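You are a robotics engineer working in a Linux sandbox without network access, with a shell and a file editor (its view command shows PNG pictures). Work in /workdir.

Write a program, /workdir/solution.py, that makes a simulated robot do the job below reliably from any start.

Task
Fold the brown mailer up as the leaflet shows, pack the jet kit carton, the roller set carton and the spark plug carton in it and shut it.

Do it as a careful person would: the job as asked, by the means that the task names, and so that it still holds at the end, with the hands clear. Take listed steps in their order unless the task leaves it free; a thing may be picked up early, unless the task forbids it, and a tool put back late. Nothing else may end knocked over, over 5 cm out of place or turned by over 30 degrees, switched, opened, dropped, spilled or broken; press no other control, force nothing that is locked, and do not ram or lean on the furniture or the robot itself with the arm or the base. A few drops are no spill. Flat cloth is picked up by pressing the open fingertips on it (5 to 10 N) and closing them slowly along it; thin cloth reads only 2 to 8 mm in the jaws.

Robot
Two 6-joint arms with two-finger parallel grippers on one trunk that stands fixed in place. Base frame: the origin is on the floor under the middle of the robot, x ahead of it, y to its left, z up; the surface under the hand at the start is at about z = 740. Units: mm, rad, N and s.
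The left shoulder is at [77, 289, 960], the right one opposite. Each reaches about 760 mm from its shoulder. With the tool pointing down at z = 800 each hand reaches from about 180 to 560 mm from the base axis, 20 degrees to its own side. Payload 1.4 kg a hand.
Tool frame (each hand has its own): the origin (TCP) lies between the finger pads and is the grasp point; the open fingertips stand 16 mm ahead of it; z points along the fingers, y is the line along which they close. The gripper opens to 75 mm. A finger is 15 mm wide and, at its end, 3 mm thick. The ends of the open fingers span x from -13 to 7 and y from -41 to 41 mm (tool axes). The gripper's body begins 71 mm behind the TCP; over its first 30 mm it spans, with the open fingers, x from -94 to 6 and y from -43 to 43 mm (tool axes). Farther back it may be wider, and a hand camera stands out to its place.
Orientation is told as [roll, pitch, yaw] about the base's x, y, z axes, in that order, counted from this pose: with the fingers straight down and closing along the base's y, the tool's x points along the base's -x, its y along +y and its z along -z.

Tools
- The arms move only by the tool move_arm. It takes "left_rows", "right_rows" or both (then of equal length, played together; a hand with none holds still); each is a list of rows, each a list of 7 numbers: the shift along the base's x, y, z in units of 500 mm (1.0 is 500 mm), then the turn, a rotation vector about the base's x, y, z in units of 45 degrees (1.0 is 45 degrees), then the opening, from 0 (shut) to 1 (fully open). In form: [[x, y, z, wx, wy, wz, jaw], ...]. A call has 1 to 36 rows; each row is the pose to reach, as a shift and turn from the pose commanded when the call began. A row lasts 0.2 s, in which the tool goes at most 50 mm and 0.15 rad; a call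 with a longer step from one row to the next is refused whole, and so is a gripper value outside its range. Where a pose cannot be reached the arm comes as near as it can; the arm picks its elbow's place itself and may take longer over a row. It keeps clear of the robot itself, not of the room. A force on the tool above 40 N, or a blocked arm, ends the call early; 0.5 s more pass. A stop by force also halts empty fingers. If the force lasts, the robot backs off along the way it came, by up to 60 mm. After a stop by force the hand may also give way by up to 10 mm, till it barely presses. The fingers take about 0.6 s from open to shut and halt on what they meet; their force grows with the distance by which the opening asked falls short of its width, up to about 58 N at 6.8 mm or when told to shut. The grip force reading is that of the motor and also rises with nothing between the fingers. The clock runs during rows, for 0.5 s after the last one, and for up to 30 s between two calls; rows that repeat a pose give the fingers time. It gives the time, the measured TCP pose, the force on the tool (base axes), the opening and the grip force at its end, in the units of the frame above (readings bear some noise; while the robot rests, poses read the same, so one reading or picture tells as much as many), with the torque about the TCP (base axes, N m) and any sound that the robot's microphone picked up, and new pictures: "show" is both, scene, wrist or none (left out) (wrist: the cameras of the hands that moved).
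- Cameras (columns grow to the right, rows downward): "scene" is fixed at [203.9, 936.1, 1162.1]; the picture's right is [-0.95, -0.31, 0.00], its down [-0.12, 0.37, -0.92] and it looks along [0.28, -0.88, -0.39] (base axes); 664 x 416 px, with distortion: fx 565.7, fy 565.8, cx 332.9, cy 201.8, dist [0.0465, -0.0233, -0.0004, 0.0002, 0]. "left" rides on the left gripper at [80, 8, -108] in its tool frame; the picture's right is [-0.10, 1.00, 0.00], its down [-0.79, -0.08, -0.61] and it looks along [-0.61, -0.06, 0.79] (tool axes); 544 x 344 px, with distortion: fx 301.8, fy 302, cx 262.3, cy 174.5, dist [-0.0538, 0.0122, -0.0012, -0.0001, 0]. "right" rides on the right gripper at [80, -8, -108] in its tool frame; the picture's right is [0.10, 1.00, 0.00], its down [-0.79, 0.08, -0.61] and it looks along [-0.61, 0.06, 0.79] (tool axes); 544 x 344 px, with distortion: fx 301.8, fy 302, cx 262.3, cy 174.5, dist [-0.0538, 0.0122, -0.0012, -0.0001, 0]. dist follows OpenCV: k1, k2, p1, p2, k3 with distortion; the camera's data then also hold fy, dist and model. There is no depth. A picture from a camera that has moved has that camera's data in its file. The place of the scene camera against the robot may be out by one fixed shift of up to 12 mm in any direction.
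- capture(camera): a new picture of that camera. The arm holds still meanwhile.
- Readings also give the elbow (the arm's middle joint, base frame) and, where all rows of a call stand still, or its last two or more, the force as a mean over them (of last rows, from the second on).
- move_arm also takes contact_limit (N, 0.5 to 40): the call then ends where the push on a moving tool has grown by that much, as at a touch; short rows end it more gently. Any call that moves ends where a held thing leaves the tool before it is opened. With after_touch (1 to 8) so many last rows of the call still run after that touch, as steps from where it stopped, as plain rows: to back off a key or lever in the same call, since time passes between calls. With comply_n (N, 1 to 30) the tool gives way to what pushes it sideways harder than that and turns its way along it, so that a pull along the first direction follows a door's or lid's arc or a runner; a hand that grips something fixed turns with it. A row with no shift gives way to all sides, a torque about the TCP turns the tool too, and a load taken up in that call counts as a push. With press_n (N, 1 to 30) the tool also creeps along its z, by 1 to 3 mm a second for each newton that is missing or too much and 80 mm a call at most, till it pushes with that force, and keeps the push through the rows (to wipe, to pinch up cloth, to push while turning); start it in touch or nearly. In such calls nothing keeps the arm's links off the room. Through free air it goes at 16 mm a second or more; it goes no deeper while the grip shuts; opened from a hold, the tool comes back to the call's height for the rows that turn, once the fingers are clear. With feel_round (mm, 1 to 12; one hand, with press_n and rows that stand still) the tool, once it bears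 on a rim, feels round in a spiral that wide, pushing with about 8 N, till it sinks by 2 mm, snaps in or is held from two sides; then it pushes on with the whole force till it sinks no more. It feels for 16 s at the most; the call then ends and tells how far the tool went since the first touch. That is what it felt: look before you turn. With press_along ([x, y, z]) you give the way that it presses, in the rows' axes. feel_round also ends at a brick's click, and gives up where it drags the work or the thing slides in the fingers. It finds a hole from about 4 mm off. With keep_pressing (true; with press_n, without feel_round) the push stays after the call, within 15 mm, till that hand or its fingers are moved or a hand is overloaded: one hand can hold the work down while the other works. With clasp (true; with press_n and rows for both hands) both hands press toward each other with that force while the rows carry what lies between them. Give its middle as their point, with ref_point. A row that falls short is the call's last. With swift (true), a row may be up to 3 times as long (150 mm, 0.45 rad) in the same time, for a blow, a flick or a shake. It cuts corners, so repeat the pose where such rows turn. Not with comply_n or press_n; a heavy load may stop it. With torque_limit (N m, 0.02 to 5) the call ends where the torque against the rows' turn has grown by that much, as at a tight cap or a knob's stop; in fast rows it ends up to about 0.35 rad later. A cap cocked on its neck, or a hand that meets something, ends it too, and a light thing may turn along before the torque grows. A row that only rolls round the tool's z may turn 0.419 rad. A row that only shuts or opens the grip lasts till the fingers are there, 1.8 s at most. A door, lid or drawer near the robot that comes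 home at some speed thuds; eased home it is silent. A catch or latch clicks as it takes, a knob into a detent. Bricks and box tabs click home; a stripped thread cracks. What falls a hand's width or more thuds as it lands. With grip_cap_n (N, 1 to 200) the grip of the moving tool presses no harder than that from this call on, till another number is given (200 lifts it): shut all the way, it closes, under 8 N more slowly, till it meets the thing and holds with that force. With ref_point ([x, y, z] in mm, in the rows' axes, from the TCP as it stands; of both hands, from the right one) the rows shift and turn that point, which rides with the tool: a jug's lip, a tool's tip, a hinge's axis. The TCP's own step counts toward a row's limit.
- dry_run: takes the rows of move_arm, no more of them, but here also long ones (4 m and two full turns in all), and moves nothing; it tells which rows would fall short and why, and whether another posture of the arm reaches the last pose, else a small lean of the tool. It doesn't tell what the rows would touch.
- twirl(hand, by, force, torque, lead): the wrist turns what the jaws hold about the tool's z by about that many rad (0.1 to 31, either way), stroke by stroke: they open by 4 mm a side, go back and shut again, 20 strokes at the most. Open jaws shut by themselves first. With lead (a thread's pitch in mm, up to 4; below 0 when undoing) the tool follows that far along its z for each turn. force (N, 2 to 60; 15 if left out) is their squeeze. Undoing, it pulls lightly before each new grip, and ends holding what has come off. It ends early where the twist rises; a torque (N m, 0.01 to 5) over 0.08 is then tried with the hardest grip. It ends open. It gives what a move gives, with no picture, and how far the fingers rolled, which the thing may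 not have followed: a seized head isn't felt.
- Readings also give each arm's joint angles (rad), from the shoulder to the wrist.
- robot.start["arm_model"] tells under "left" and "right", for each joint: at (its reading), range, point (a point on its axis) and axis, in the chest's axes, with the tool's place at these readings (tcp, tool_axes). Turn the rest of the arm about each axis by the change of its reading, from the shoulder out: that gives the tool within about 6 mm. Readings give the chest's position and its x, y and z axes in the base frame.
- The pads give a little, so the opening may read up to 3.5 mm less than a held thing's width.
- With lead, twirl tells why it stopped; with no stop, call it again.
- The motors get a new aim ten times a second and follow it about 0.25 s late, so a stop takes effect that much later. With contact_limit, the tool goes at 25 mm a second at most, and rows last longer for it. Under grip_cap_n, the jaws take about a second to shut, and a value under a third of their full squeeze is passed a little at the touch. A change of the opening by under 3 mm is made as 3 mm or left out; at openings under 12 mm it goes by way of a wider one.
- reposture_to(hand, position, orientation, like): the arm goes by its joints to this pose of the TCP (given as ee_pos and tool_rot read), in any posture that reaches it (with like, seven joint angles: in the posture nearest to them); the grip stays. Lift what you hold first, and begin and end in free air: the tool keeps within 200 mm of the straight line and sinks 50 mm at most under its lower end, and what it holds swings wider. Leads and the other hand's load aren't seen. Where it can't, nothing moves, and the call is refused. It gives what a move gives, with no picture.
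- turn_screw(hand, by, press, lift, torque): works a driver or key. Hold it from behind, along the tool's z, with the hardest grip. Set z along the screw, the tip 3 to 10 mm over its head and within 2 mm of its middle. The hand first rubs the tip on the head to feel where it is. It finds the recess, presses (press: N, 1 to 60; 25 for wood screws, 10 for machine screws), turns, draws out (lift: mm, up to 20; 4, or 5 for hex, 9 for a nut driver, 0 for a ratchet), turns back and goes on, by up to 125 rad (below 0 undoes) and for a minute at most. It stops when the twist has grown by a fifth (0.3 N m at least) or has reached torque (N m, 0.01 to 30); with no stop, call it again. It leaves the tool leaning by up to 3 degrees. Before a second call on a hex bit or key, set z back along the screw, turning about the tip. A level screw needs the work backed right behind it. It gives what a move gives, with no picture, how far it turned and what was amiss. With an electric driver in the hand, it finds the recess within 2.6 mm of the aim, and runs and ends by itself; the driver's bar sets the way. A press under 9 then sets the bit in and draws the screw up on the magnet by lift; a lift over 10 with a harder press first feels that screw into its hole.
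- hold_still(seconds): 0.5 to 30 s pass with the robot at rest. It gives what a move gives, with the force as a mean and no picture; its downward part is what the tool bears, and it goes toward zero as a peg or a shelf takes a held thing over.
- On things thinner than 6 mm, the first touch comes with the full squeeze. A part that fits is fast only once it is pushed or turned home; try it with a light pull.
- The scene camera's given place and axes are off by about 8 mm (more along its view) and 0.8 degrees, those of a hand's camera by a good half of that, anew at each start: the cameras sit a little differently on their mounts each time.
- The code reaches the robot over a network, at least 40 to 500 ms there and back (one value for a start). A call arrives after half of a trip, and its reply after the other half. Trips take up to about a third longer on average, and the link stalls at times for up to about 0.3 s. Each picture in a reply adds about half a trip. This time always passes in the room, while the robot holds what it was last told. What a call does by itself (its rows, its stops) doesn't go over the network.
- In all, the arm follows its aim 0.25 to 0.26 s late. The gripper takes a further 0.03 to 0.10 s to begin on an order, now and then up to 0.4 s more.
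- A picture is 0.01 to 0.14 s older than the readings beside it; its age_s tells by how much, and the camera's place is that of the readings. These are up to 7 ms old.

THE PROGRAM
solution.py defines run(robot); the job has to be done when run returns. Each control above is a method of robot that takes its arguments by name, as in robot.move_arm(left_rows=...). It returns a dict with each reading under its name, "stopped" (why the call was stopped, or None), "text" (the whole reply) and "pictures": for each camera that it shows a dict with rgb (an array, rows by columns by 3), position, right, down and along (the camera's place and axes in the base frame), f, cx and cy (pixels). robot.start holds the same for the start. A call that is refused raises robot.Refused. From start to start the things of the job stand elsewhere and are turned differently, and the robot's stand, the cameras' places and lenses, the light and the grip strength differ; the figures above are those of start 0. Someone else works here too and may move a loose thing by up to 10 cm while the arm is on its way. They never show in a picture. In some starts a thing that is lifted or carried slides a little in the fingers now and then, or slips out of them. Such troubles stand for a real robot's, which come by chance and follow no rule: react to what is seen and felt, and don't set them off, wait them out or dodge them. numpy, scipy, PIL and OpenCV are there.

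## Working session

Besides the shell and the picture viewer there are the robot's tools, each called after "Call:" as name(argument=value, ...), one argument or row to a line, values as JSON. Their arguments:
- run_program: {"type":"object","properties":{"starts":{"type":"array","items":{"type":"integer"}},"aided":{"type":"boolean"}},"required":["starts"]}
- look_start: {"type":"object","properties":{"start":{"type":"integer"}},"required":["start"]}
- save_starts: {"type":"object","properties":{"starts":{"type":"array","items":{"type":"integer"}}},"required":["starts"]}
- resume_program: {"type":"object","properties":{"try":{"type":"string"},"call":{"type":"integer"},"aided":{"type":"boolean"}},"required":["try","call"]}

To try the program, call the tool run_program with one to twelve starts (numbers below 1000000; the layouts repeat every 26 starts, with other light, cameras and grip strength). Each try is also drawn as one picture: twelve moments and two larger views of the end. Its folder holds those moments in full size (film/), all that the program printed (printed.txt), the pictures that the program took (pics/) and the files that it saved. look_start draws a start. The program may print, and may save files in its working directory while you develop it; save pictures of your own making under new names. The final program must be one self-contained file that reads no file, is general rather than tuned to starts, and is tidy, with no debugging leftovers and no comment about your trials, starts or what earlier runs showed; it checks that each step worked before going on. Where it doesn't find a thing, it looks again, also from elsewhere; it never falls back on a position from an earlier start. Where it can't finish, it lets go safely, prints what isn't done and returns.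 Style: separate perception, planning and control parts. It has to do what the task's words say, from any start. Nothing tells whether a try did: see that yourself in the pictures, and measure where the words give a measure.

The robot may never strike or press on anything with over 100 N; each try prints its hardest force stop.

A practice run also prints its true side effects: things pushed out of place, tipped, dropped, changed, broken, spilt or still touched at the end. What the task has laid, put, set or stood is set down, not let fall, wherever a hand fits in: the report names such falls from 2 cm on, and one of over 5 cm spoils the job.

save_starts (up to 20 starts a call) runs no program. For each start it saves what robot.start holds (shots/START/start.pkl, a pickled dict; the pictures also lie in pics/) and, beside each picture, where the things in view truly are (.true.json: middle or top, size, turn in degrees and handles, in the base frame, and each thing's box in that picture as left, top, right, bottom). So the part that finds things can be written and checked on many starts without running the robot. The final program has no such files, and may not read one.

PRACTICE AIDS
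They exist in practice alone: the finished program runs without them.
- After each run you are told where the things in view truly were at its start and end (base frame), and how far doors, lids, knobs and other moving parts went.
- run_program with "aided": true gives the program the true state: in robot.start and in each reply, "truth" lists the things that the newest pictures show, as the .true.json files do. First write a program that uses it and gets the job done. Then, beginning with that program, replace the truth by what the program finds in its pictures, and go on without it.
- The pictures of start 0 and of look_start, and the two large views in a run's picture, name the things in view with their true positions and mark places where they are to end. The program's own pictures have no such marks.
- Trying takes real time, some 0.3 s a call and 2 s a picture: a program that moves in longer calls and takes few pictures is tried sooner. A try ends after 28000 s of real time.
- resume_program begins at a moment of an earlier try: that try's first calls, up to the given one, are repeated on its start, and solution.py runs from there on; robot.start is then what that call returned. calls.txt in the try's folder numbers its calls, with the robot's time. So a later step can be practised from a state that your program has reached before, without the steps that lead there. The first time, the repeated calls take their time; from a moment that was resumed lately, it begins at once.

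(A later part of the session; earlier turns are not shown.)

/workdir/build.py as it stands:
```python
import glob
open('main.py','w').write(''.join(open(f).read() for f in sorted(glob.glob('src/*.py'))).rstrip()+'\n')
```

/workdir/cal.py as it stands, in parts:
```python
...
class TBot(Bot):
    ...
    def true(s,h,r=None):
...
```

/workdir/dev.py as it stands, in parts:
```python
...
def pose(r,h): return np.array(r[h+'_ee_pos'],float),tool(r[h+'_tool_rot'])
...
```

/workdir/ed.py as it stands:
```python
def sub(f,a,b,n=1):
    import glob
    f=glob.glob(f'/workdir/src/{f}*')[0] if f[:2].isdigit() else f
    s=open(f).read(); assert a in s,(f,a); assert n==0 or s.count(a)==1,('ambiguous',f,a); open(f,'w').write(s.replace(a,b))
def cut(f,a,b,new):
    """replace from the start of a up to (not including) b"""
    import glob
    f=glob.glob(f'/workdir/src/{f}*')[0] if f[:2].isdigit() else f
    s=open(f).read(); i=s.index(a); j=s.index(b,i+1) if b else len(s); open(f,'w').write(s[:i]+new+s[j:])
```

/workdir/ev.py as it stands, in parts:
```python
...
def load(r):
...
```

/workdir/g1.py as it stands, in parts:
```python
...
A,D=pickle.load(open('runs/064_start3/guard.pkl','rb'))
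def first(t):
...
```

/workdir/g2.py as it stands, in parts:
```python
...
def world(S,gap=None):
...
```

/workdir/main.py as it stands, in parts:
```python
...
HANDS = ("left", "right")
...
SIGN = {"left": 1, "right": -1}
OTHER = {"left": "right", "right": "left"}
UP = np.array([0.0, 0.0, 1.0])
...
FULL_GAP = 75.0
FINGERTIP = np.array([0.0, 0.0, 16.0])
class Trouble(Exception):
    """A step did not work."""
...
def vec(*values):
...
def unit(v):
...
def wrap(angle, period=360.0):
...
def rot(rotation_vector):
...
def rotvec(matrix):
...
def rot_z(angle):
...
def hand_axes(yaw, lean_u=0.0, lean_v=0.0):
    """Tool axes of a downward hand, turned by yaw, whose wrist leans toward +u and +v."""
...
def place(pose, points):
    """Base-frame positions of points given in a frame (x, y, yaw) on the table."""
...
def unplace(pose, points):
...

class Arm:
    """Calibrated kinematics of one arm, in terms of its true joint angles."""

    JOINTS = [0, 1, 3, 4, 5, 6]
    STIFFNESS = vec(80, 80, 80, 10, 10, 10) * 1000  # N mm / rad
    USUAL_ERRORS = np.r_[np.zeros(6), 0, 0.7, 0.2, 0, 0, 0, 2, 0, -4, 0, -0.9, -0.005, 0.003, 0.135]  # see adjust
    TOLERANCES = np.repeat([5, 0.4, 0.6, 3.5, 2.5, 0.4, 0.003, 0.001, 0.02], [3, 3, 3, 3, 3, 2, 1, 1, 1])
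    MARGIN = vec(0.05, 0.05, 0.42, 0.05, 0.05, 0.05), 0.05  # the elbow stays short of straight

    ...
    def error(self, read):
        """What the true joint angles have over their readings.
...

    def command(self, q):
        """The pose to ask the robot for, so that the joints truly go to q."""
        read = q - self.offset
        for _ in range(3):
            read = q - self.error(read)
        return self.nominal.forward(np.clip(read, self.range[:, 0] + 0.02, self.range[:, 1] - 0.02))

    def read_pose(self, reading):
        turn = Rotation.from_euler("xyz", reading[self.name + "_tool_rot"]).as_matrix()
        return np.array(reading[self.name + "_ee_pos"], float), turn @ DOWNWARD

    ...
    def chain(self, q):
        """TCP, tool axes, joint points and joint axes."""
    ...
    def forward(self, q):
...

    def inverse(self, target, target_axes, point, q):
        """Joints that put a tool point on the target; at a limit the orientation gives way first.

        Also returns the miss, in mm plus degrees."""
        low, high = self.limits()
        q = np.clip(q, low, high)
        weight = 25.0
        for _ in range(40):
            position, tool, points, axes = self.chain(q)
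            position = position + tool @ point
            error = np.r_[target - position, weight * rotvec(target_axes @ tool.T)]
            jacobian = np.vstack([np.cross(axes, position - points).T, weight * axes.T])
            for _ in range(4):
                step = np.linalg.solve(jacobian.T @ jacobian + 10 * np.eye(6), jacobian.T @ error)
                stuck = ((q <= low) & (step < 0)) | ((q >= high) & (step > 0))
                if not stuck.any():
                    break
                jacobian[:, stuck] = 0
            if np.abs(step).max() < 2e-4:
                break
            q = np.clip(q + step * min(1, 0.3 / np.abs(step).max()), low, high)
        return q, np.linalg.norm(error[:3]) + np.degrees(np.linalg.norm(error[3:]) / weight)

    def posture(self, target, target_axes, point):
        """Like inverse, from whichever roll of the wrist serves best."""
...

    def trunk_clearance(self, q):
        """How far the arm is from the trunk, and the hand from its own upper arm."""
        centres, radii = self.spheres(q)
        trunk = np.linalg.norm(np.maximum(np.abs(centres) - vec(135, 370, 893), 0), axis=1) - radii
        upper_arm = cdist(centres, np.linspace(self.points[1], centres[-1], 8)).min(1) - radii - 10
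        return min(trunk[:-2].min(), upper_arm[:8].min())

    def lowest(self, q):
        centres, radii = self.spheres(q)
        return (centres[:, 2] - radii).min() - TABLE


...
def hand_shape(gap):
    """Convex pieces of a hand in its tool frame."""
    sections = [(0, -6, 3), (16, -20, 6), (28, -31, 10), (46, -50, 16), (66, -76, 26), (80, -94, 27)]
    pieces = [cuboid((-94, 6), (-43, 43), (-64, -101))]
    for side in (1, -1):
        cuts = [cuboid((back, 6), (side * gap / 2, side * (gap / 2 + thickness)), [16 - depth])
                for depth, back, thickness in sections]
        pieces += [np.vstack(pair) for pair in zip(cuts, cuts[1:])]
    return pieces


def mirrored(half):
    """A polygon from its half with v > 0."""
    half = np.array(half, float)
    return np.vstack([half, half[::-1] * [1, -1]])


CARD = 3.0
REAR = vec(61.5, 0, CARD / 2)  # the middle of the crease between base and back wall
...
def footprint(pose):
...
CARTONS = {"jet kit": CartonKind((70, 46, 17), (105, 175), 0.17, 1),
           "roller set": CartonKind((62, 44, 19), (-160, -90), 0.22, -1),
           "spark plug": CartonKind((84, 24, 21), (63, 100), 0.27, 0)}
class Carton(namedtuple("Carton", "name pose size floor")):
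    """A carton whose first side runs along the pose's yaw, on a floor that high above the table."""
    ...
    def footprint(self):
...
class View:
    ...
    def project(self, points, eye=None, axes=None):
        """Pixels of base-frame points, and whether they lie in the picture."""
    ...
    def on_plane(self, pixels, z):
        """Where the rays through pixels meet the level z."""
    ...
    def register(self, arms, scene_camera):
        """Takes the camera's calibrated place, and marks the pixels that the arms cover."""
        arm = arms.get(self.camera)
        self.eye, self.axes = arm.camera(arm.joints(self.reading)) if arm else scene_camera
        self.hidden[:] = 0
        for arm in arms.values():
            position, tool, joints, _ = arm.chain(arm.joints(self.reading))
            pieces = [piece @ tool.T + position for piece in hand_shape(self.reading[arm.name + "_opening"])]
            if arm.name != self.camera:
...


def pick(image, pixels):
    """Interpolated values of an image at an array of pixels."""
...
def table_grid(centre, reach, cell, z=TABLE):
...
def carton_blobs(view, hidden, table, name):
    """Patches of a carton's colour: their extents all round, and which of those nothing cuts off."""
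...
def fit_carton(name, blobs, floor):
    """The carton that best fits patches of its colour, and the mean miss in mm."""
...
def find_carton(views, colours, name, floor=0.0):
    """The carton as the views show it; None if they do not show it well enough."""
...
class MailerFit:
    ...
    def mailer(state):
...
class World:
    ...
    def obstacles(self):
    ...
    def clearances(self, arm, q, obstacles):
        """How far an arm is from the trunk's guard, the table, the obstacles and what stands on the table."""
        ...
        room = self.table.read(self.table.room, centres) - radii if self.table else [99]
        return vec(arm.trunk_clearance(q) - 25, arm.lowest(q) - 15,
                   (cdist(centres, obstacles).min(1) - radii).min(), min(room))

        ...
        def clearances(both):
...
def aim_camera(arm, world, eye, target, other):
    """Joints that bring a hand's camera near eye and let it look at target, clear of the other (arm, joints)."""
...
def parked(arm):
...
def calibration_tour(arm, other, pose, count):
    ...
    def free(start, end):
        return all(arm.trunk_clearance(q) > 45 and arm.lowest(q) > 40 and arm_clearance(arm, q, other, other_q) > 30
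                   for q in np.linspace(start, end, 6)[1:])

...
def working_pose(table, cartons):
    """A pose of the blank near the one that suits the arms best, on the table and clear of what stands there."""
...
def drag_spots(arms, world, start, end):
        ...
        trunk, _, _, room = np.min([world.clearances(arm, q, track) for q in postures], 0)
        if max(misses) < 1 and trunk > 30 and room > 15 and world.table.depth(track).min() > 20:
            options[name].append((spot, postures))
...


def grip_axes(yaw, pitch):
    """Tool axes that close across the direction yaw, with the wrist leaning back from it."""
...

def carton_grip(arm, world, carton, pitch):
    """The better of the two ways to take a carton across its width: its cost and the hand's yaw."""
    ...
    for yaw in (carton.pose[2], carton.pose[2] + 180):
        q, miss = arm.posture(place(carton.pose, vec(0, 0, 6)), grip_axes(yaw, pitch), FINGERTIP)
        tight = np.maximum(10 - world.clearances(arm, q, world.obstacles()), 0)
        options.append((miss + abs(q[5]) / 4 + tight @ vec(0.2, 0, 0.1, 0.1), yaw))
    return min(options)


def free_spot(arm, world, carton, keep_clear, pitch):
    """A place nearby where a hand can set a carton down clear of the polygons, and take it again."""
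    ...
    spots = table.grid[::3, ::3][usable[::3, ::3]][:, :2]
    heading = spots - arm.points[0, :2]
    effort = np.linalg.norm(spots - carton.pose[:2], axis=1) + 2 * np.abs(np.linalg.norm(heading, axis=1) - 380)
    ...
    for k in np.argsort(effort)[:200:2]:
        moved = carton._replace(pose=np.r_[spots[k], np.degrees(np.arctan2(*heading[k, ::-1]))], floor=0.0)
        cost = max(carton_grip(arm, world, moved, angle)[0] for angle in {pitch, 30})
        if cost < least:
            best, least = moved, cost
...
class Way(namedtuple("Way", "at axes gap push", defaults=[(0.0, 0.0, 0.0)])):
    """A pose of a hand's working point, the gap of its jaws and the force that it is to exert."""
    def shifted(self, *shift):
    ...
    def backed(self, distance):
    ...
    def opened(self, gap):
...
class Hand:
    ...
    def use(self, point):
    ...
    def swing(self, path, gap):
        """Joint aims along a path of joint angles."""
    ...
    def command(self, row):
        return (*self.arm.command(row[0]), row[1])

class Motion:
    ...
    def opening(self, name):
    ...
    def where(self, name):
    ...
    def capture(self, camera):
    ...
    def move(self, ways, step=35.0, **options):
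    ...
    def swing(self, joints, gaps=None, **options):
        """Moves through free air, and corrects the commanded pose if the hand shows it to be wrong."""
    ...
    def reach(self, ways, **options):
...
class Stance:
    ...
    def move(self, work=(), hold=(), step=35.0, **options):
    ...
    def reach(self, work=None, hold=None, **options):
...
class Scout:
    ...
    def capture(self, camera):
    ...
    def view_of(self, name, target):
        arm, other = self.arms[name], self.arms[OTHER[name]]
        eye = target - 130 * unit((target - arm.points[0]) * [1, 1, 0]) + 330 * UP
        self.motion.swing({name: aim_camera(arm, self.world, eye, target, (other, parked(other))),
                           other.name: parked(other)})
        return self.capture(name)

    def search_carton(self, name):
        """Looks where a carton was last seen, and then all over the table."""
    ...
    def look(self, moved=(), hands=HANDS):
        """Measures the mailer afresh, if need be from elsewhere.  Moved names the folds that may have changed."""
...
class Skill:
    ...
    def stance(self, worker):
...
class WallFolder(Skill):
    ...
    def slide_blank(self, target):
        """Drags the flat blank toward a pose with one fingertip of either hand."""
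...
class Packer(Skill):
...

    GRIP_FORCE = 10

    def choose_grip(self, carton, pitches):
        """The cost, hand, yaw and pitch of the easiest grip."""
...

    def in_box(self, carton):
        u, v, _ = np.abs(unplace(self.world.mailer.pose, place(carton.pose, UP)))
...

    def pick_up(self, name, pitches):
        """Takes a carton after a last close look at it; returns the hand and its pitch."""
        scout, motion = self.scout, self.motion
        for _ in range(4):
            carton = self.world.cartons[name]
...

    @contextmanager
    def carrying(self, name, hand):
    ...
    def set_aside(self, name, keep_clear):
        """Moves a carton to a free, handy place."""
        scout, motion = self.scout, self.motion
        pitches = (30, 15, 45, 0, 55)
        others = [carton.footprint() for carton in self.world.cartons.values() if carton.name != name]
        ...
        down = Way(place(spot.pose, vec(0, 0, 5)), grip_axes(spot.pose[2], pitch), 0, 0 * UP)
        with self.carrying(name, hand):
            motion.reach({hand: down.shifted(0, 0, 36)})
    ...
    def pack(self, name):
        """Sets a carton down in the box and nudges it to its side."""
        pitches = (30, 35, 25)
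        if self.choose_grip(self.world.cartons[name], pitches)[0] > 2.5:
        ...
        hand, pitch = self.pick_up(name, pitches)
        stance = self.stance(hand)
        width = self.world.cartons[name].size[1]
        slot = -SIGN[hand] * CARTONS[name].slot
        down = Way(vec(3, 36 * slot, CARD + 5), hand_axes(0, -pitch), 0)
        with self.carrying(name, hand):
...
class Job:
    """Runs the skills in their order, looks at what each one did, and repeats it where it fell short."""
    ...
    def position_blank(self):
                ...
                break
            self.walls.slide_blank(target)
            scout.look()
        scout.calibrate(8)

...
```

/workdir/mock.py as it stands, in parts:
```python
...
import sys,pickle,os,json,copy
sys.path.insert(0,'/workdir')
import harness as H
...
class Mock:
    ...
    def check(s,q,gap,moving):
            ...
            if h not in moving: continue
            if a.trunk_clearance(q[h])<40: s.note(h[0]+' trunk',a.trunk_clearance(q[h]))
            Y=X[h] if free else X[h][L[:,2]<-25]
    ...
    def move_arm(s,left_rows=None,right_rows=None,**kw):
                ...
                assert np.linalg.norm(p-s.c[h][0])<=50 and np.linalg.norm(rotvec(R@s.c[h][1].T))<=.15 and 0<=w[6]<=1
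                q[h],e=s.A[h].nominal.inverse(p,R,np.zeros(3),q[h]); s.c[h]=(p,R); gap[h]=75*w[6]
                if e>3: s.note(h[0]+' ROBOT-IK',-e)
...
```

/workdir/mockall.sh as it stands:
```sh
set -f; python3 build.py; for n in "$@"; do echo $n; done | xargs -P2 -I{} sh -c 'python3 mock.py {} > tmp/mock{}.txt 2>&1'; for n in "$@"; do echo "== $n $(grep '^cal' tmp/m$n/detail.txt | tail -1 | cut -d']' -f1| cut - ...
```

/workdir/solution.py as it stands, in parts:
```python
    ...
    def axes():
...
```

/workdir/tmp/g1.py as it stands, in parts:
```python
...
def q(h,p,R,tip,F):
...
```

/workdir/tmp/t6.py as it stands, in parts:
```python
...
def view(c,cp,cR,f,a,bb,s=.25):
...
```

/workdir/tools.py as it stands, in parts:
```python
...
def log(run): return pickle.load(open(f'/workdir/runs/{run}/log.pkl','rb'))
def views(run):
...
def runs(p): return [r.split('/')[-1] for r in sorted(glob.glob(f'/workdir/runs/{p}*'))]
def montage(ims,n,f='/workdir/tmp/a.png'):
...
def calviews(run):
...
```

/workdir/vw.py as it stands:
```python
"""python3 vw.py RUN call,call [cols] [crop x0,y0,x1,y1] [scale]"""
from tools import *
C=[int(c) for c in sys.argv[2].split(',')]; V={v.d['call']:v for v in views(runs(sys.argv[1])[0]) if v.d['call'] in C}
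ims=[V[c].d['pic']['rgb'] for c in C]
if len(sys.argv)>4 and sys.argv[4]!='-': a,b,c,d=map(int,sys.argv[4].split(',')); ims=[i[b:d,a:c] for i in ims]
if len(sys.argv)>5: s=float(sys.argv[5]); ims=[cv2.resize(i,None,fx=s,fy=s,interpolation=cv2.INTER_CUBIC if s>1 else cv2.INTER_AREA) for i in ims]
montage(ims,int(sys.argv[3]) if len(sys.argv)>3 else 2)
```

```bash
cd /workdir && cat > /tmp/e1.py <<'EOF'
import sys; sys.path.insert(0,'/workdir')
from ed import *
cut('20','''    def command(self, q):''','''    def read_pose''','''    def readings(self, q):
        """The joint angles that are read when the joints are truly at q."""
        read = q - self.offset
        for _ in range(3):
            read = q - self.error(read)
        return np.clip(read, self.range[:, 0] + 0.02, self.range[:, 1] - 0.02)

''')
sub('60','self.arm.command(row[0])','self.arm.nominal.forward(self.arm.readings(row[0]))')
cut('20','''    def trunk_clearance''','''    def lowest''','''    def trunk_clearance(self, q):
        """How far the hand is from where the robot would halt it to spare its trunk or upper arm."""
        position, tool, points, _ = self.nominal.chain(q - self.error(q - self.offset))
        centres = GUARDED[:, :3] @ tool.T + position
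        beyond = np.abs(centres - vec(0, 0, 826)) - vec(161, 431, 36)
        trunk = np.linalg.norm(np.maximum(beyond, 0), axis=1) + np.minimum(beyond.max(1), 0)
        upper_arm = np.r_[np.linspace(points[1], points[2], 12), [points[0], points[0] - 35 * UP]]
        return (np.minimum(trunk, cdist(centres, upper_arm).min(1) - 47) - GUARDED[:, 3]).min()

''')
sub('20','''        pieces += [np.vstack(pair) for pair in zip(cuts, cuts[1:])]
    return pieces
''','''        pieces += [np.vstack(pair) for pair in zip(cuts, cuts[1:])]
    return pieces


# Points and radii of what the robot keeps off its body: the hand as if fully open, its camera and its wrist.
GUARDED = np.vstack([np.pad(np.unique(np.vstack(hand_shape(FULL_GAP)), axis=0), ((0, 0), (0, 1))),
                     list(product(range(-94, 7, 20), range(-64, 65, 16), [-64], [0])),
                     list(product(range(-94, 7, 20), (-43, -21, 0, 21, 43), [-101], [0])),
                     [(91, 0, -122, 16), (65, 0, -122, 10), (40, 0, -122, 10)],
                     [(-44, 0, z, 27) for z in range(-220, -110, 25)]])
''')
sub('50','arm.trunk_clearance(q) - 25','arm.trunk_clearance(q) - 3')
sub('50','arm.trunk_clearance(q) > 45','arm.trunk_clearance(q) > 25')
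sub('50','trunk > 30 and','trunk > 15 and')
sub('mock.py',"if a.trunk_clearance(q[h])<40","if a.trunk_clearance(q[h])<float(os.environ.get('TR',8))")
EOF
python3 /tmp/e1.py; python3 build.py; grep -n 'command(' main.py; cat > g4.py <<'EOF'
from g1 import *
for a in A.values(): a.nominal=a
print(np.percentile([A[h].trunk_clearance(q) for h,q,g in B],(0,1,10,50,90,99,100)),np.percentile([A[h].trunk_clearance(q) for h,q,g in F],(0,1,10)))
import time; t=time.time(); [A[h].trunk_clearance(q) for h,q,g in B]; print((time.time()-t)/len(B))
EOF
python3 g4.py; sed -n 70,120p mock.py; TR=45 POSE=365,0,0 SKIP='crease_front_ear.*arms' sh mockall.sh 0; cat tmp/mock0.txt | grep trunk | tr '\n' '|' | sed 's/ trunk//g'
```

```text
1271:    def command(self, row):
1351:                entry[name] = hand.command(rows[min(i, len(rows) - 1)])
1363:                resting = {name: hand.command(hand.last_row) for name, hand in self.hands.items()}
[-32.9 -11.9  -6.2  -0.6   2.2   8.9  58.7] [-28.5  -8.7   1. ]
0.00023866535552753294
        p=dict(s.start['pictures'][camera]); v=View(camera,dict(s.r,pictures={camera:p}))
        if camera!='scene': v.eye,v.axes=s.A[camera].camera(s.A[camera].joints(s.r))
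        im=np.full_like(p['rgb'],40)
        def fill(P,col,hull=False):
            P=np.vstack([np.linspace(a,b,8) for a,b in zip(P,np.roll(P,-1,0))]); P=P[(P-v.eye)@v.axes[:,2]>10]
            if len(P)>2: x=(np.clip(v.project(P)[0],-3000,3000)*16).astype('i4'); cv2.fillPoly(im,[cv2.convexHull(x) if hull else x],col,cv2.LINE_AA,4)
        px=np.mgrid[0:im.shape[1]:4,0:im.shape[0]:4].T; G=v.on_plane(px,TABLE).reshape(px.shape[:2]+(3,))
        im[cv2.resize(((G[...,:2]@s.edge[:2]>s.edge[2])&(np.abs(G[...,:2]).max(-1)<900)).astype('u1'),im.shape[1::-1])>0]=110
        fill(place(s.m.pose,at_height(OUTLINE,3)),(170,140,100))
        for c,col in zip(s.C.values(),[(70,125,80),(50,85,170),(200,170,30)]): fill(c.corners(),col,True)
        p['rgb']=im; return dict(s.r,pictures={camera:p},truth=s.truth(),text='')
    def hold_still(s,seconds): s.r['time']+=seconds; return s.r
    edge=vec(1,0,190)
def fake(cls,name,f):
    @H.patch(cls,name)
    def _(old,self,*a,**k):
        r=old(self,*a,**k); x=f(*a); assert name!='roll_side_wall' or old(self,*a,creased=True)
        if x: m.m.angle.update(x); A=m.m.angle; m.m.tilt=A['back wall']*(A['back wall']<35)
        return r
@H.patch(Hand,'follow')
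def _(old,s,ways,step):
    rows=[]
    for w in ways:
        rows+=old(s,[w],step)
        if s.miss>2: m.note(s.arm.name[0]+' ik',-s.miss)
    return rows
fake(WallFolder,'slide_blank',lambda *a:setattr(m.m,'pose',H.OPT['job'].world.mailer.pose.copy()))
fake(WallFolder,'start_front_wall',lambda:{'front wall':50,'back wall':13})
fake(WallFolder,'crease_front_wall',lambda t:{'front wall':87})
fake(WallFolder,'crease_back_ear',lambda s,t:{s+' back ear':90})
fake(WallFolder,'crease_front_ear',lambda s,t:{s+' front ear':85})
fake(WallFolder,'turn_back_wall',lambda:{'back wall':min(88,m.m.angle['back wall']+61)})
fake(WallFolder,'trim_back_wall',lambda c:{'back wall':30 if c<-20 else 88})
fake(WallFolder,'start_side_wall',lambda s:{s+' outer wall':25})
fake(WallFolder,'roll_side_wall',lambda s,*a:{s+' outer wall':90,s+' wall top':90,s+' inner wall':90})
fake(LidCloser,'crease_tuck',lambda t:{'tuck':59})
fake(LidCloser,'crease_wing',lambda s,t:{s+' wing':95})
LidCloser.check_hold=lambda *a:None
fake(LidCloser,'crease_lid',lambda t:{'lid':15})
fake(LidCloser,'release_front_wall',lambda *a:setattr(m.m,'pose',H.OPT['job'].world.mailer.pose.copy()))
fake(LidCloser,'shut',lambda:{'tuck':89,'lid':91})
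if __name__=='__main__':
    n=int(sys.argv[1]); Mock.edge={5:vec(.87,-.5,270),10:vec(.76,-.65,310),23:vec(.85,.52,150)}.get(n,Mock.edge)
    if os.environ.get('POSE'): M.working_pose=lambda *a:vec(*eval(os.environ['POSE']))
    m=Mock(n); os.makedirs(f'tmp/m{n}',exist_ok=True); os.chdir(f'tmp/m{n}'); os.system('rm -f *')
    H.drive(m,aided=True,upto=int(sys.argv[2]) if len(sys.argv)>2 else 99); os.system('rm -f *.pkl')
    by={}
    for (w,what),d in m.warn.items(): by.setdefault(w,[]).append(f'{what} {d}')
    for w,x in by.items(): print(' ',w,'; '.join(x))
== 0 [363.9  -0.    0.  g4 ALL DONE calibrate:1539 l trunk 44; r trunk 28 start_front_wall:1701 r trunk 22 lever:1690 r trunk 12 lever:1691 r trunk 11 lever:1697 r trunk 9 lever:1692 r trunk 29 lever:1694 r trunk 41 start_front_wall:1707 r trunk 19 start_front_wall:1712 r trunk 39 start_front_wall:1713 r trunk 22 crease_front_wall:1729 r trunk 21 crease_front_wall:1731 r trunk -6 crease_front_wall:1732 r trunk 9 crease_front_wall:1737 r trunk 21 crease_front_ear:1786 l trunk 19; r trunk 19 turn_
  calibrate:1539 l 44; r 28|  start_front_wall:1701 r 22|  lever:1690 r 12|  lever:1691 r 11|  lever:1697 r 9|  lever:1692 r 29|  lever:1694 r 41|  start_front_wall:1707 r 19|  start_front_wall:1712 r 39|  start_front_wall:1713 r 22|  crease_front_wall:1729 r 21|  crease_front_wall:1731 r -6|  crease_front_wall:1732 r 9|  crease_front_wall:1737 r 21|  crease_front_ear:1786 l 19; r 19|  crease_front_ear:1791 l 33; arms -7; r 33|  turn_back_wall:1814 l 30|  start_side_wall:1883 l 41; r 25|  start_side_wall:1885 l 30; r 15|  roll_side_wall:1922 r 39; l 39|  roll_side_wall:1923 r 36; l 36|  roll_side_wall:1924 r 38; l 38|  roll_side_wall:1927 r 38; l 38|  roll_side_wall:1931 r 38; l 38|  roll_side_wall:1932 r 14; l 14|  roll_side_wall:1933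 r 25; l 25|  roll_side_wall:1935 r 38; l 38|  let_go:1828 l 42; r 27|  grip_side_wall:1863 r 37|  grip_side_wall:1864 r 27|  pack:2029 l 25; r 25|  pack:2031 l 37; r 38|  pack:2033 l 42; r 42|  pack:2036 l 41; r 41|  pack:2038 l 42; r 40|  held_down:2093 l 38|
```

```bash
cd /workdir && cat t12.py; cat > t17.py <<'EOF'
from tools import *
ims=[]
for r in ('062_start118','062_start154'):
    L,V=calviews(r); job=pickle.loads(pickle.load(open(f'runs/{r}/states.pkl','rb'))[1]['job']); t=job.world.table; pose=job.world.mailer.pose
    V=[v for v in V if v.d['tag'].startswith('bring') and v.camera!='scene'][-18:]; G=table_grid(vec(480,0),400,1.0)[::-1,::-1]; S=[]
    for v in V:
        p,s=v.project(G); S.append(np.where((s&(pick(v.hidden,p)==0))[...,None],pick(v.rgb,p),np.nan).astype('f2'))
    im=np.nan_to_num(np.nanmedian(S,0)).astype('u1'); room=t.read(t.room,G); im[(room>0)&(room<2.5)]=(255,0,0); ims.append(im[100:]); print(pose,working_pose(t,job.world.cartons.values()))
montage(ims,2)
EOF
python3 t17.py 2>&1 | grep -v -i 'warn\|nanmedian'
```

```text
from tools import *
ims=[]
for r in [x for p in sys.argv[1:] for x in runs(p)]:
    s=pickle.loads(pickle.load(open(f'runs/{r}/states.pkl','rb'))[0]['job']); w=s.world
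    V=[v.register(s.scout.arms,None) for v in views(r) if v.camera in HANDS and v.d['tag'].startswith('find')][4:]
    t=TableMap(V,s.scout.colours,[c.footprint() for c in w.cartons.values()]+[footprint(w.mailer.pose)])
    print(r,working_pose(t,w.cartons.values()),working_pose(w.table,w.cartons.values()),t.edge,w.table.edge)
    ims.append(np.dstack([(w.table.support>0)*200,(t.support>0)*200,(t.room>0)*200]).astype('u1')[::-1,::-1][20:220])
montage(ims,3)
[349.6  75.6  -8.3] [355.  75.  -6.]
[353.2 -27.5   6.7] [355. -30.   4.]
```

View /workdir/tmp/a.png

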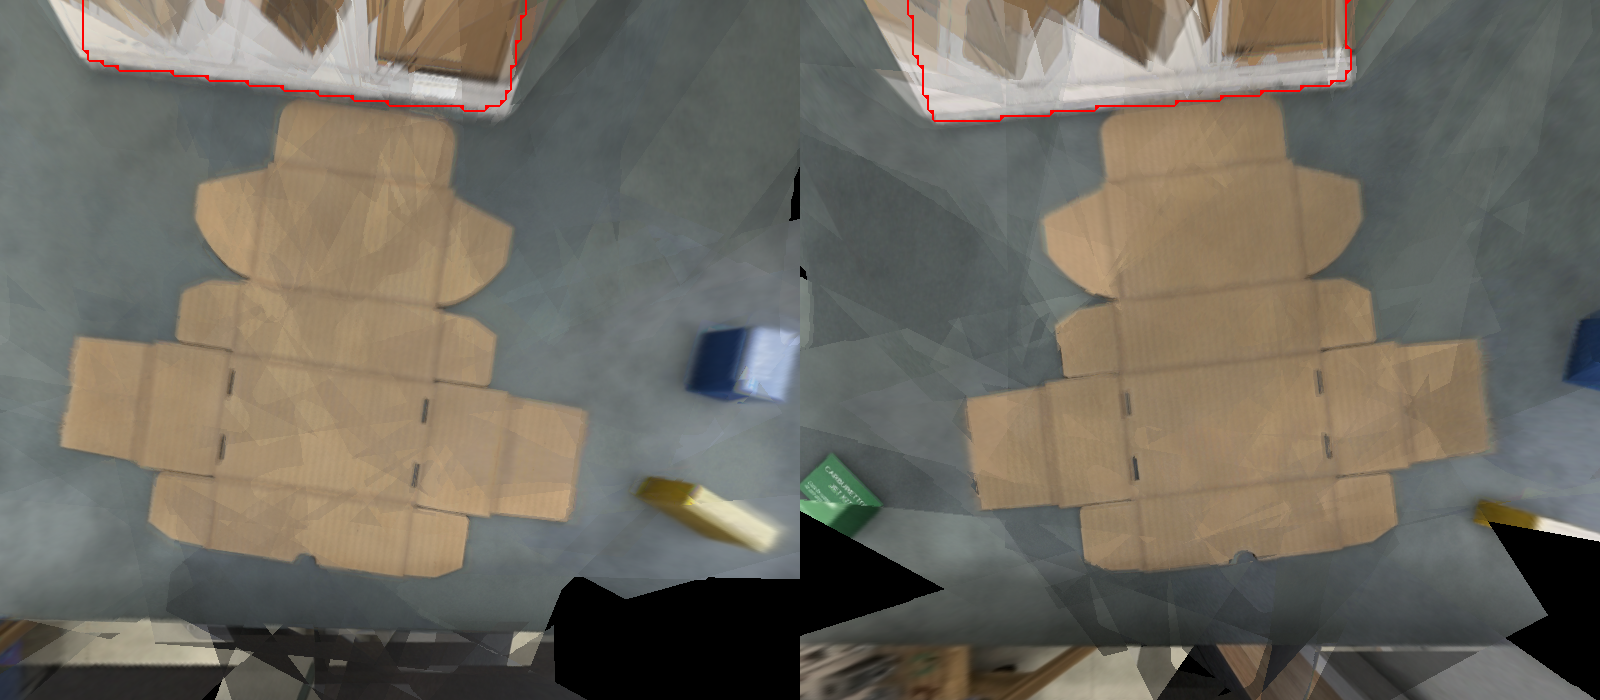

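```bash
cd /workdir && cat > /tmp/e1.py <<'EOF'
import sys; sys.path.insert(0,'/workdir')
from ed import *
sub('20','''    def inverse(self, target, target_axes, point, q):
        """Joints that put a tool point on the target; at a limit the orientation gives way first.

        Also returns the miss, in mm plus degrees."""
''','''    def inverse(self, target, target_axes, point, q):
        """Joints that put a tool point on the target, and the miss in mm plus degrees.

        The orientation gives way at the joints' limits, and the hand leans away where the trunk is near."""
        away = unit((target - np.clip(target, -vec(140, 400, 0), vec(140, 400, 0))) * [1, 1, 0])
        lean = 0.0
        for _ in range(5):
            q, miss = self.descend(target, rot(np.cross(UP, away) * np.radians(lean)) @ target_axes, point, q)
            lack = 5 - self.trunk_clearance(q)
            if lack < 0.5 or lean == 22:
                break
            lean = min(lean + lack / 2, 22)
        return q, miss + lean + 3 * max(lack - 0.5, 0)

    def descend(self, target, target_axes, point, q):
''')
sub('mock.py','s.A[h].nominal.inverse(','s.A[h].nominal.descend(')
sub('85','pitches = (30, 15, 45, 0, 55)','pitches = (30, 15, 45, 0, 55, -15, -28)')
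cut('50','''        q, miss = arm.posture(place(carton.pose, vec(0, 0, 6))''','''    return min(options)''','''        at, axes = place(carton.pose, vec(0, 0, 6)), grip_axes(yaw, pitch)
        q, miss = arm.posture(at, axes, FINGERTIP)
        miss += 0.3 * arm.inverse(at + 45 * UP, axes, FINGERTIP, q)[1]
        tight = np.maximum(10 - world.clearances(arm, q, world.obstacles()), 0)
        options.append((miss + abs(q[5]) / 4 + tight @ vec(0.1, 0, 0.1, 0.1), yaw))
''')
EOF
python3 /tmp/e1.py; python3 build.py; cat > t18.py <<'EOF'
from tools import *
import json
class R:
    def __init__(s,n): s.start=pickle.load(open(f'shots/{n}/start.pkl','rb'))
job=Job(R(0)); P=(30,15,45,0,55,-15,-28)
for n in range(26):
    T={t['name']:t for c in('scene','left','right') for t in json.load(open(f'shots/{n}/pics/000_{c}.true.json'))['things']}; o=[]
    for k,v in CARTONS.items():
        t=T.get(k+' carton')
        if not t: o.append(k[:3]+'?'); continue
        c=Carton(k,vec(*t['centre'][:2],t['yaw']),v.size,0.); cost,h,yaw,p=job.packer.choose_grip(c,P)
        if cost>2: o.append(f"{k[:3]} {c.pose} {cost:.0f} {h[0]} y{wrap(yaw):.0f} p{p} up{job.motion.arms[h].posture(place(c.pose,106*UP),grip_axes(yaw,p),FINGERTIP)[1]:.0f}")
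    if o: print(n,*o)
EOF
python3 t18.py
```

```text
Traceback (most recent call last):
  File "/workdir/t18.py", line 11, in <module>
    c=Carton(k,vec(*t['centre'][:2],t['yaw']),v.size,0.); cost,h,yaw,p=job.packer.choose_grip(c,P)
                                                                       ~~~~~~~~~~~~~~~~~~~~~~^^^^^
  File "/workdir/main.py", line 1961, in choose_grip
    crossing = max(0, -SIGN[name] * unplace(self.world.mailer.pose, place(carton.pose, UP))[1]) / 40
                                            ^^^^^^^^^^^^^^^^^^^^^^
AttributeError: 'NoneType' object has no attribute 'pose'
```

```bash
cd /workdir && sed -i "s/; o=\[\]$/; o=[]; m=T['brown mailer']; job.world.mailer=Mailer(vec(*m['centre'][:2],wrap(m['yaw']+90)))/" t18.py && python3 t18.py
```

```text
5 jet [600.  39.  42.] 8 r y42 p45 up0 spa [ 143. -460.  156.] 17 r y-24 p-28 up34
9 spa?
10 jet [655. -77. 132.] 2 l y-48 p55 up0
11 spa?
24 spa?
```

```bash
cd /workdir && cat > /tmp/e1.py <<'EOF'
import sys; sys.path.insert(0,'/workdir')
from ed import *
cut('50','''def carton_grip(''','''def free_spot''','''class Grip(namedtuple("Grip", "hand turn pitch offset")):
    """A grip across a carton's width: turned from the carton's yaw, pitched, and that far off its middle."""

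    def on(self, carton):
        """The fingertips' place and the tool's axes."""
        return place(carton.pose, vec(self.offset, 0, carton.floor + 6)), grip_axes(carton.pose[2] + self.turn, self.pitch)

    def cost(self, arms, world, carton):
        arm, (at, axes) = arms[self.hand], self.on(carton)
        q, miss = arm.posture(at, axes, FINGERTIP)
        miss += 0.3 * arm.inverse(at + 45 * UP, axes, FINGERTIP, q)[1]
        tight = np.maximum(10 - world.clearances(arm, q, world.obstacles()), 0)
        return miss + abs(q[5]) / 4 + tight @ vec(0.1, 0, 0.1, 0.1) + 2.5 * (self.offset != 0)


def easiest_grip(arms, world, carton, pitches, off_centre=False):
    """The cost and the grip; the pitches come in the order of liking, and hands keep to their side of the mailer."""
    side = unplace(world.mailer.pose, place(carton.pose, UP))[1]
    offsets = vec(0, 1, -1) * (carton.size[0] / 2 - 16) if off_centre else [0]
    return min((grip.cost(arms, world, carton) + max(0, -SIGN[grip.hand] * side) / 40 + pitches.index(grip.pitch) / 2, grip)
               for grip in map(Grip._make, product(HANDS, (0, 180), pitches, offsets)))


''')
sub('50','''def free_spot(arm, world, carton, keep_clear, pitch):''','''def free_spot(arms, world, carton, keep_clear, grip):''')
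sub('50','''    heading = spots - arm.points[0, :2]''','''    heading = spots - arms[grip.hand].points[0, :2]''')
cut('50','''        moved = carton._replace(pose=np.r_[spots[k]''','''        if cost < least''','''        yaw = np.degrees(np.arctan2(*heading[k, ::-1])) - grip.turn
        moved = carton._replace(pose=np.r_[spots[k], yaw], floor=0.0)
        cost = max(grip._replace(pitch=pitch, offset=0).cost(arms, world, moved) for pitch in {grip.pitch, 30})
''')
cut('85','''    def choose_grip''','''    def in_box''','')
cut('85','''    def pick_up''','''    @contextmanager''','''    def pick_up(self, name, grip):
        """Takes a carton after a last close look at it."""
        scout, motion, carton, hand = self.scout, self.motion, self.world.cartons[name], grip.hand
        way = Way(*grip.on(carton), FULL_GAP, 0 * UP)
        motion.swing({OTHER[hand]: parked(motion.arms[OTHER[hand]])})
        motion.hands[hand].use(FINGERTIP)
        motion.reach({hand: way.backed(30).shifted(0, 0, 70)})
        motion.move({hand: [way.backed(10).shifted(0, 0, 40)]})
        seen = find_carton([scout.capture(hand)], scout.colours, name, carton.floor)
        if seen:
            seen.pose[2] = carton.pose[2] + wrap(seen.pose[2] - carton.pose[2], 180)
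        if not seen or np.abs(seen.pose - carton.pose).max() > 20:
            motion.move({hand: [way.backed(30).shifted(0, 0, 80)]})
            self.world.cartons[name] = seen or scout.search_carton(name)
            raise Trouble(f"the {name} carton has moved")
        self.world.cartons[name] = seen
        way = Way(*grip.on(seen), min(seen.size[1] + 22, FULL_GAP), 0 * UP)
        motion.move({hand: [way.shifted(0, 0, 28), way]}, step=14)
        motion.move({hand: [way.opened(0)] * 4}, grip_cap_n=self.GRIP_FORCE)
        print("grip", name, grip, motion.opening(hand))
        if abs(motion.opening(hand) - seen.size[1]) > 6:
            raise Trouble(f"the hand missed the {name} carton")

''')
cut('85','''        scout, motion = self.scout, self.motion
        pitches = (30, 15''','''        with self.carrying''','''        scout, motion, carton = self.scout, self.motion, self.world.cartons[name]
        _, grip = easiest_grip(motion.arms, self.world, carton, (30, 15, 45, 0, 55, -15), off_centre=True)
        others = [other.footprint() for other in self.world.cartons.values() if other is not carton]
        spot = free_spot(motion.arms, self.world, carton, keep_clear + others, grip)
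        if spot is None:
            raise Trouble(f"there is no free place for the {name} carton")
        hand, down = grip.hand, Way(*grip.on(spot), 0, 0 * UP)
        self.pick_up(name, grip)
''')
cut('85','''        pitches = (30, 35, 25)''','''        stance = self.stance(hand)''','''        cost, grip = easiest_grip(self.motion.arms, self.world, self.world.cartons[name], self.PITCHES)
        if cost > 2.5:
            self.set_aside(name, [footprint(self.world.mailer.pose)])
            _, grip = easiest_grip(self.motion.arms, self.world, self.world.cartons[name], self.PITCHES)
        self.pick_up(name, grip)
        hand = grip.hand
''')
sub('85','hand_axes(0, -pitch), 0)','hand_axes(0, -grip.pitch), 0)')
sub('85','''    GRIP_FORCE = 10
''','''    GRIP_FORCE = 10
    PITCHES = (30, 35, 25)  # at these a hand fits between the front wall and the raised lid
''')
sub('90','tries=4','tries=6')
sub('90','''            self.walls.slide_blank(target)
            scout.look()
''','''            before = self.world.mailer.pose
            self.walls.slide_blank(target)
            scout.look()
            if (np.abs(before - self.world.mailer.pose) < vec(3, 6, 1)).all():
                break
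''')
sub('70','''        self.motion.swing({name: aim_camera(arm, self.world, eye, target, (other, parked(other))),
                           other.name: parked(other)})
''','''        self.motion.swing({name: aim_camera(arm, self.world, eye, target, (other, parked(other))),
                           other.name: parked(other)})
''')
sub('t18.py','cost,h,yaw,p=job.packer.choose_grip(c,P)','cost,g=easiest_grip(job.motion.arms,job.world,c,P[:-1],True); h,p,yaw=g.hand,(g.pitch,int(g.offset)),c.pose[2]+g.turn')
sub('t18.py','place(c.pose,106*UP),grip_axes(yaw,p)','*Way(*g.on(c),0).backed(30).shifted(0,0,70)[:2]')
EOF
python3 /tmp/e1.py; python3 build.py; time python3 t18.py; python3 vw.py 062_start127 $(python3 -c "
from tools import *
print(*[v.d['call'] for v in views('062_start127') if v.camera!='right'][-9:])")
```

```text
5 jet [600.  39.  42.] 8 r y42 p(45, 0) up0 spa [ 143. -460.  156.] 5 r y-24 p(0, -26) up0
9 spa?
10 jet [655. -77. 132.] 2 l y-48 p(55, 0) up0
11 spa?
24 spa?
real	1m36.288s
user	1m36.410s
sys	0m0.028s
Traceback (most recent call last):
  File "/workdir/vw.py", line 5, in <module>
    if len(sys.argv)>4 and sys.argv[4]!='-': a,b,c,d=map(int,sys.argv[4].split(',')); ims=[i[b:d,a:c] for i in ims]
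                                             ^^^^^^^
ValueError: not enough values to unpack (expected 4, got 1)
```

View /workdir/tmp/a.png

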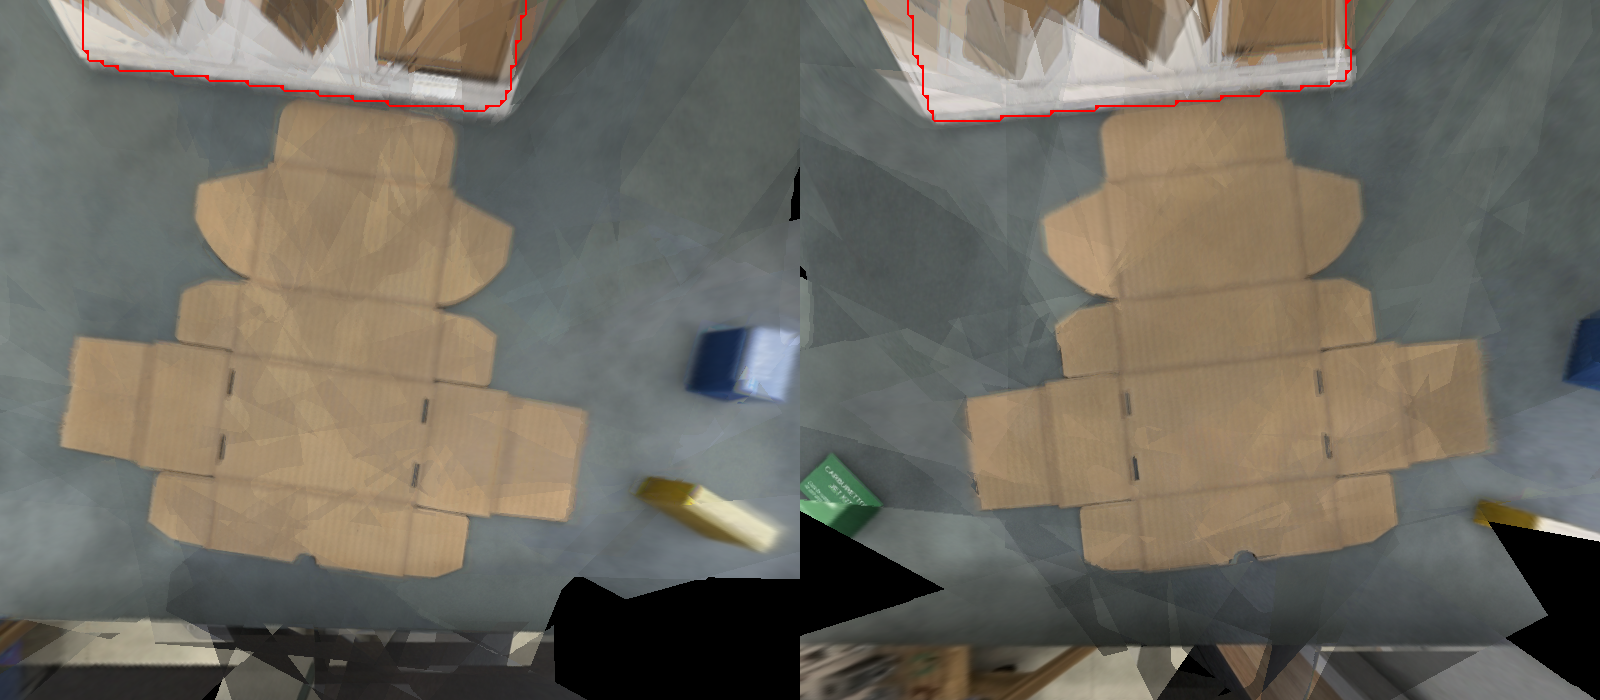

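```bash
cd /workdir && cat > t17.py <<'EOF'
from tools import *
L,V=calviews('062_start127'); ims=[]; C=L['colours']
for v in V[3:]:
    p,s=v.project(vec(84,501,748))
    if s and v.camera!='right':
        b=carton_blobs(v,v.hidden,C.get(v.camera,C['left']),'jet kit'); print(v.d['call'],v.camera,p,v.hidden[int(p[1]),int(p[0])],[(x.centre,x.whole.sum()) for x in b]); im=v.rgb.copy(); im[v.hidden>0]//=2; cv2.circle(im,p.astype(int),30,(255,0,0)); ims.append(cv2.resize(im,(400,253)))
print({n:find_carton([v for v in V[6:] if v.camera in HANDS],C,n) is not None for n in CARTONS},list(C)); montage(ims,3)
EOF
python3 t17.py; grep -B1 -A3 view_of runs/062_start127/detail.txt | head -8 | cut -c1-170
```

```text
7 scene [240.  122.1] 1 []
9 scene [240.  122.1] 1 []
21 left [516.  283.8] 0 []
23 left [507.1 113.4] 0 []
50 left [276.1  91.1] 0 [(array([ 87.6, 512.4], dtype=float32), np.int64(36))]
{'jet kit': False, 'roller set': True, 'spark plug': True} ['scene', 'left', 'right']
cal [267.9 150.2  42.2] [267.2 151.5  42.3] miss 0.33 [17] {'left': 2, 'right': 2}
 > 56 view_of:1554 left hand out of reach, : row 10 (row 10: the arm would meet the robot's body; short by 15.0 mm and 0.07 rad)
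 > 57 view_of:1554 left hand out of reach, : row 1 (row 1: the arm would meet the robot's body; short by 35.0 mm and 0.14 rad)
 > 58 view_of:1554 left hand out of reach, : row 1 (row 1: the arm would meet the robot's body; short by 27.0 mm and 0.105 rad)
 > 59 view_of:1554 left hand out of reach, : row 1 (row 1: the arm would meet the robot's body; short by 26.0 mm and 0.105 rad)
 > 60 view_of:1554 left hand out of reach, : row 1 (row 1: the arm would meet the robot's body; short by 27.0 mm and 0.105 rad)
 > 61 view_of:1554 left hand out of reach, : row 1 (row 1: the arm would meet the robot's body; short by 27.0 mm and 0.105 rad)
 > 62 view_of:1554 left hand out of reach, : row 1 (row 1: the arm would meet the robot's body; short by 27.0 mm and 0.105 rad)
```

```bash
cd /workdir && cat >> t17.py <<'EOF'
print(fit_carton('jet kit',b,0.0),b[0].vividness,b[0].view.eye)
EOF
python3 t17.py | tail -1
```

```text
(Carton(name='jet kit', pose=array([ 86.9, 517. ,  -6.4]), size=(70, 46, 17), floor=0.0), np.float64(6.429628532160185)) 0.48652666807174677 [ 107.3  306.9 1077.5]
```

View /workdir/tmp/a.png

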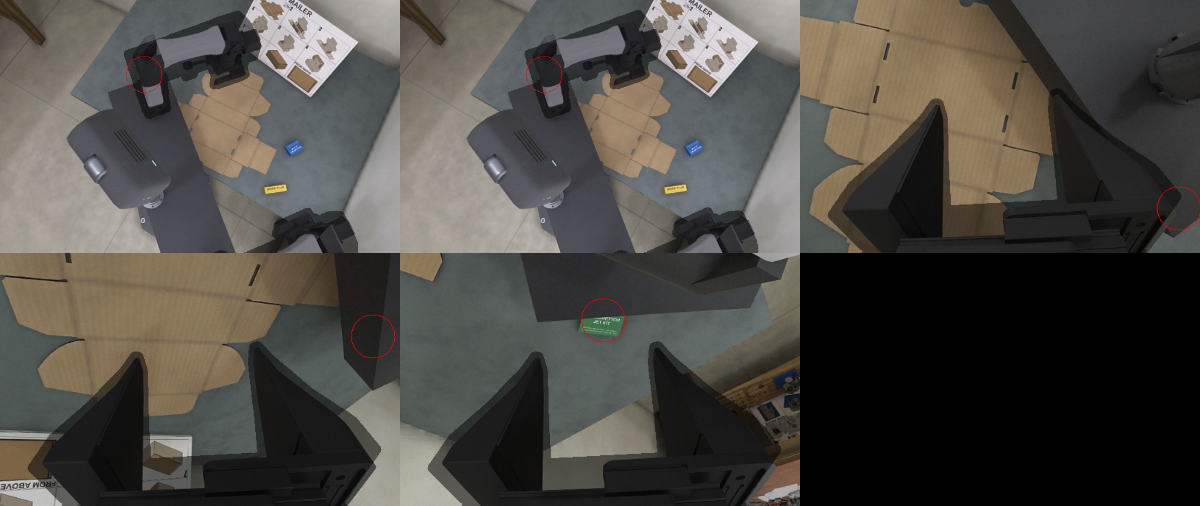

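```bash
cd /workdir && cat > /tmp/e1.py <<'EOF'
import sys; sys.path.insert(0,'/workdir')
from ed import *
sub('30','''and marks the pixels that the arms cover."""''','''and marks the pixels that the robot covers."""''')
sub('30','''        self.hidden[:] = 0
''','''        pixels = np.mgrid[2:self.size[0]:4, 2:self.size[1]:4].T
        trunk = np.any([(np.abs(self.on_plane(pixels, z)[:, :2]) < TRUNK[:2] - 5).all(1) & (self.eye[2] > z)
                        for z in TRUNK_LEVEL + vec(-25, 0, 25)], 0)
        self.hidden = cv2.resize(trunk.reshape(pixels.shape[:2]).astype(np.uint8), self.size.tolist())
''')
sub('20','np.abs(centres - vec(0, 0, 826)) - vec(161, 431, 36)','np.abs(centres - TRUNK_LEVEL * UP) - TRUNK')
sub('20','np.clip(target, -vec(140, 400, 0), vec(140, 400, 0))','np.clip(target, 25 - TRUNK, TRUNK - 25)')
sub('20','''class Arm:''','''TRUNK, TRUNK_LEVEL = vec(161, 431, 36), 826  # half the size of the shoulders' slab with its margin; its height


class Arm:''')
sub('70','''        eye = target - 130 * unit((target - arm.points[0]) * [1, 1, 0]) + 330 * UP
''','''        reach = (target - arm.points[0]) * [1, 1, 0]
        eye = target - np.clip(np.linalg.norm(reach) - 270, 0, 130) * unit(reach) + 330 * UP
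''')
EOF
python3 /tmp/e1.py; python3 build.py; python3 t17.py | tail -2; grep -A12 '^# 16' runs/062_start114/detail.txt | cut -c1-150; cat > t19.py <<'EOF'
from tools import *
r,a,b,h=sys.argv[1:5]; L=log(runs(r)[0]); pose=[k['got'].pose for k in L['looks'] if k['calls'][0]<int(a)][-1]
for m in L['moves']:
    if int(a)<=m['call']<=int(b): g,t=m['goal'][h],m['true'][h]; T=m['things'].get('brown mailer'); print(m['call'],m['at'],unplace(pose,g[0]),(g[0]-t[0])@rot_z(pose[2]),'%.0f'%np.degrees(np.linalg.norm(rotvec(g[1]@t[1].T))),T and (unplace(pose,np.array(T['centre'])).round(),T['yaw']+90,T['tilt']))
EOF
```

```text
{'jet kit': False, 'roller set': True, 'spark plug': True} ['scene', 'left', 'right']
(Carton(name='jet kit', pose=array([ 86.9, 517. ,  -6.4]), size=(70, 46, 17), floor=0.0), np.float64(6.429628532160185)) 0.48652666807174677 [ 107.3  306.9 1077.5]
# 16 crease the lid call 471 t None
RETRY the holding hand has lost the box
agreement 0.84
 look 481 (397 -109 3.2 t0) fw90 bw90 l-9 t58 lfe90 lbe90 low90 lwt83 liw97 lw99 rfe90 rbe90 row90 rwt83 riw97 rw99
   err [-0.3 -0.1  0.1] t0 lwt-6 liw+6
RETRY the holding hand has lost the box
agreement 0.83
 look 491 (397 -110 5.2 t0) fw90 bw90 l-10 t58 lfe90 lbe90 low90 lwt83 liw97 lw99 rfe90 rbe90 row90 rwt83 riw97 rw98
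   err [ 0.  -0.8  0.1] t0 lwt-6 liw+6
RETRY the holding hand has lost the box
agreement 0.83
 look 501 (396 -111 6.5 t0) fw90 bw90 l-10 t58 lfe90 lbe90 low90 lwt83 liw97 lw99 rfe90 rbe90 row90 rwt83 riw97 rw98
   err [-0.5 -0.8 -0. ] t0 lwt-6 liw+6
```

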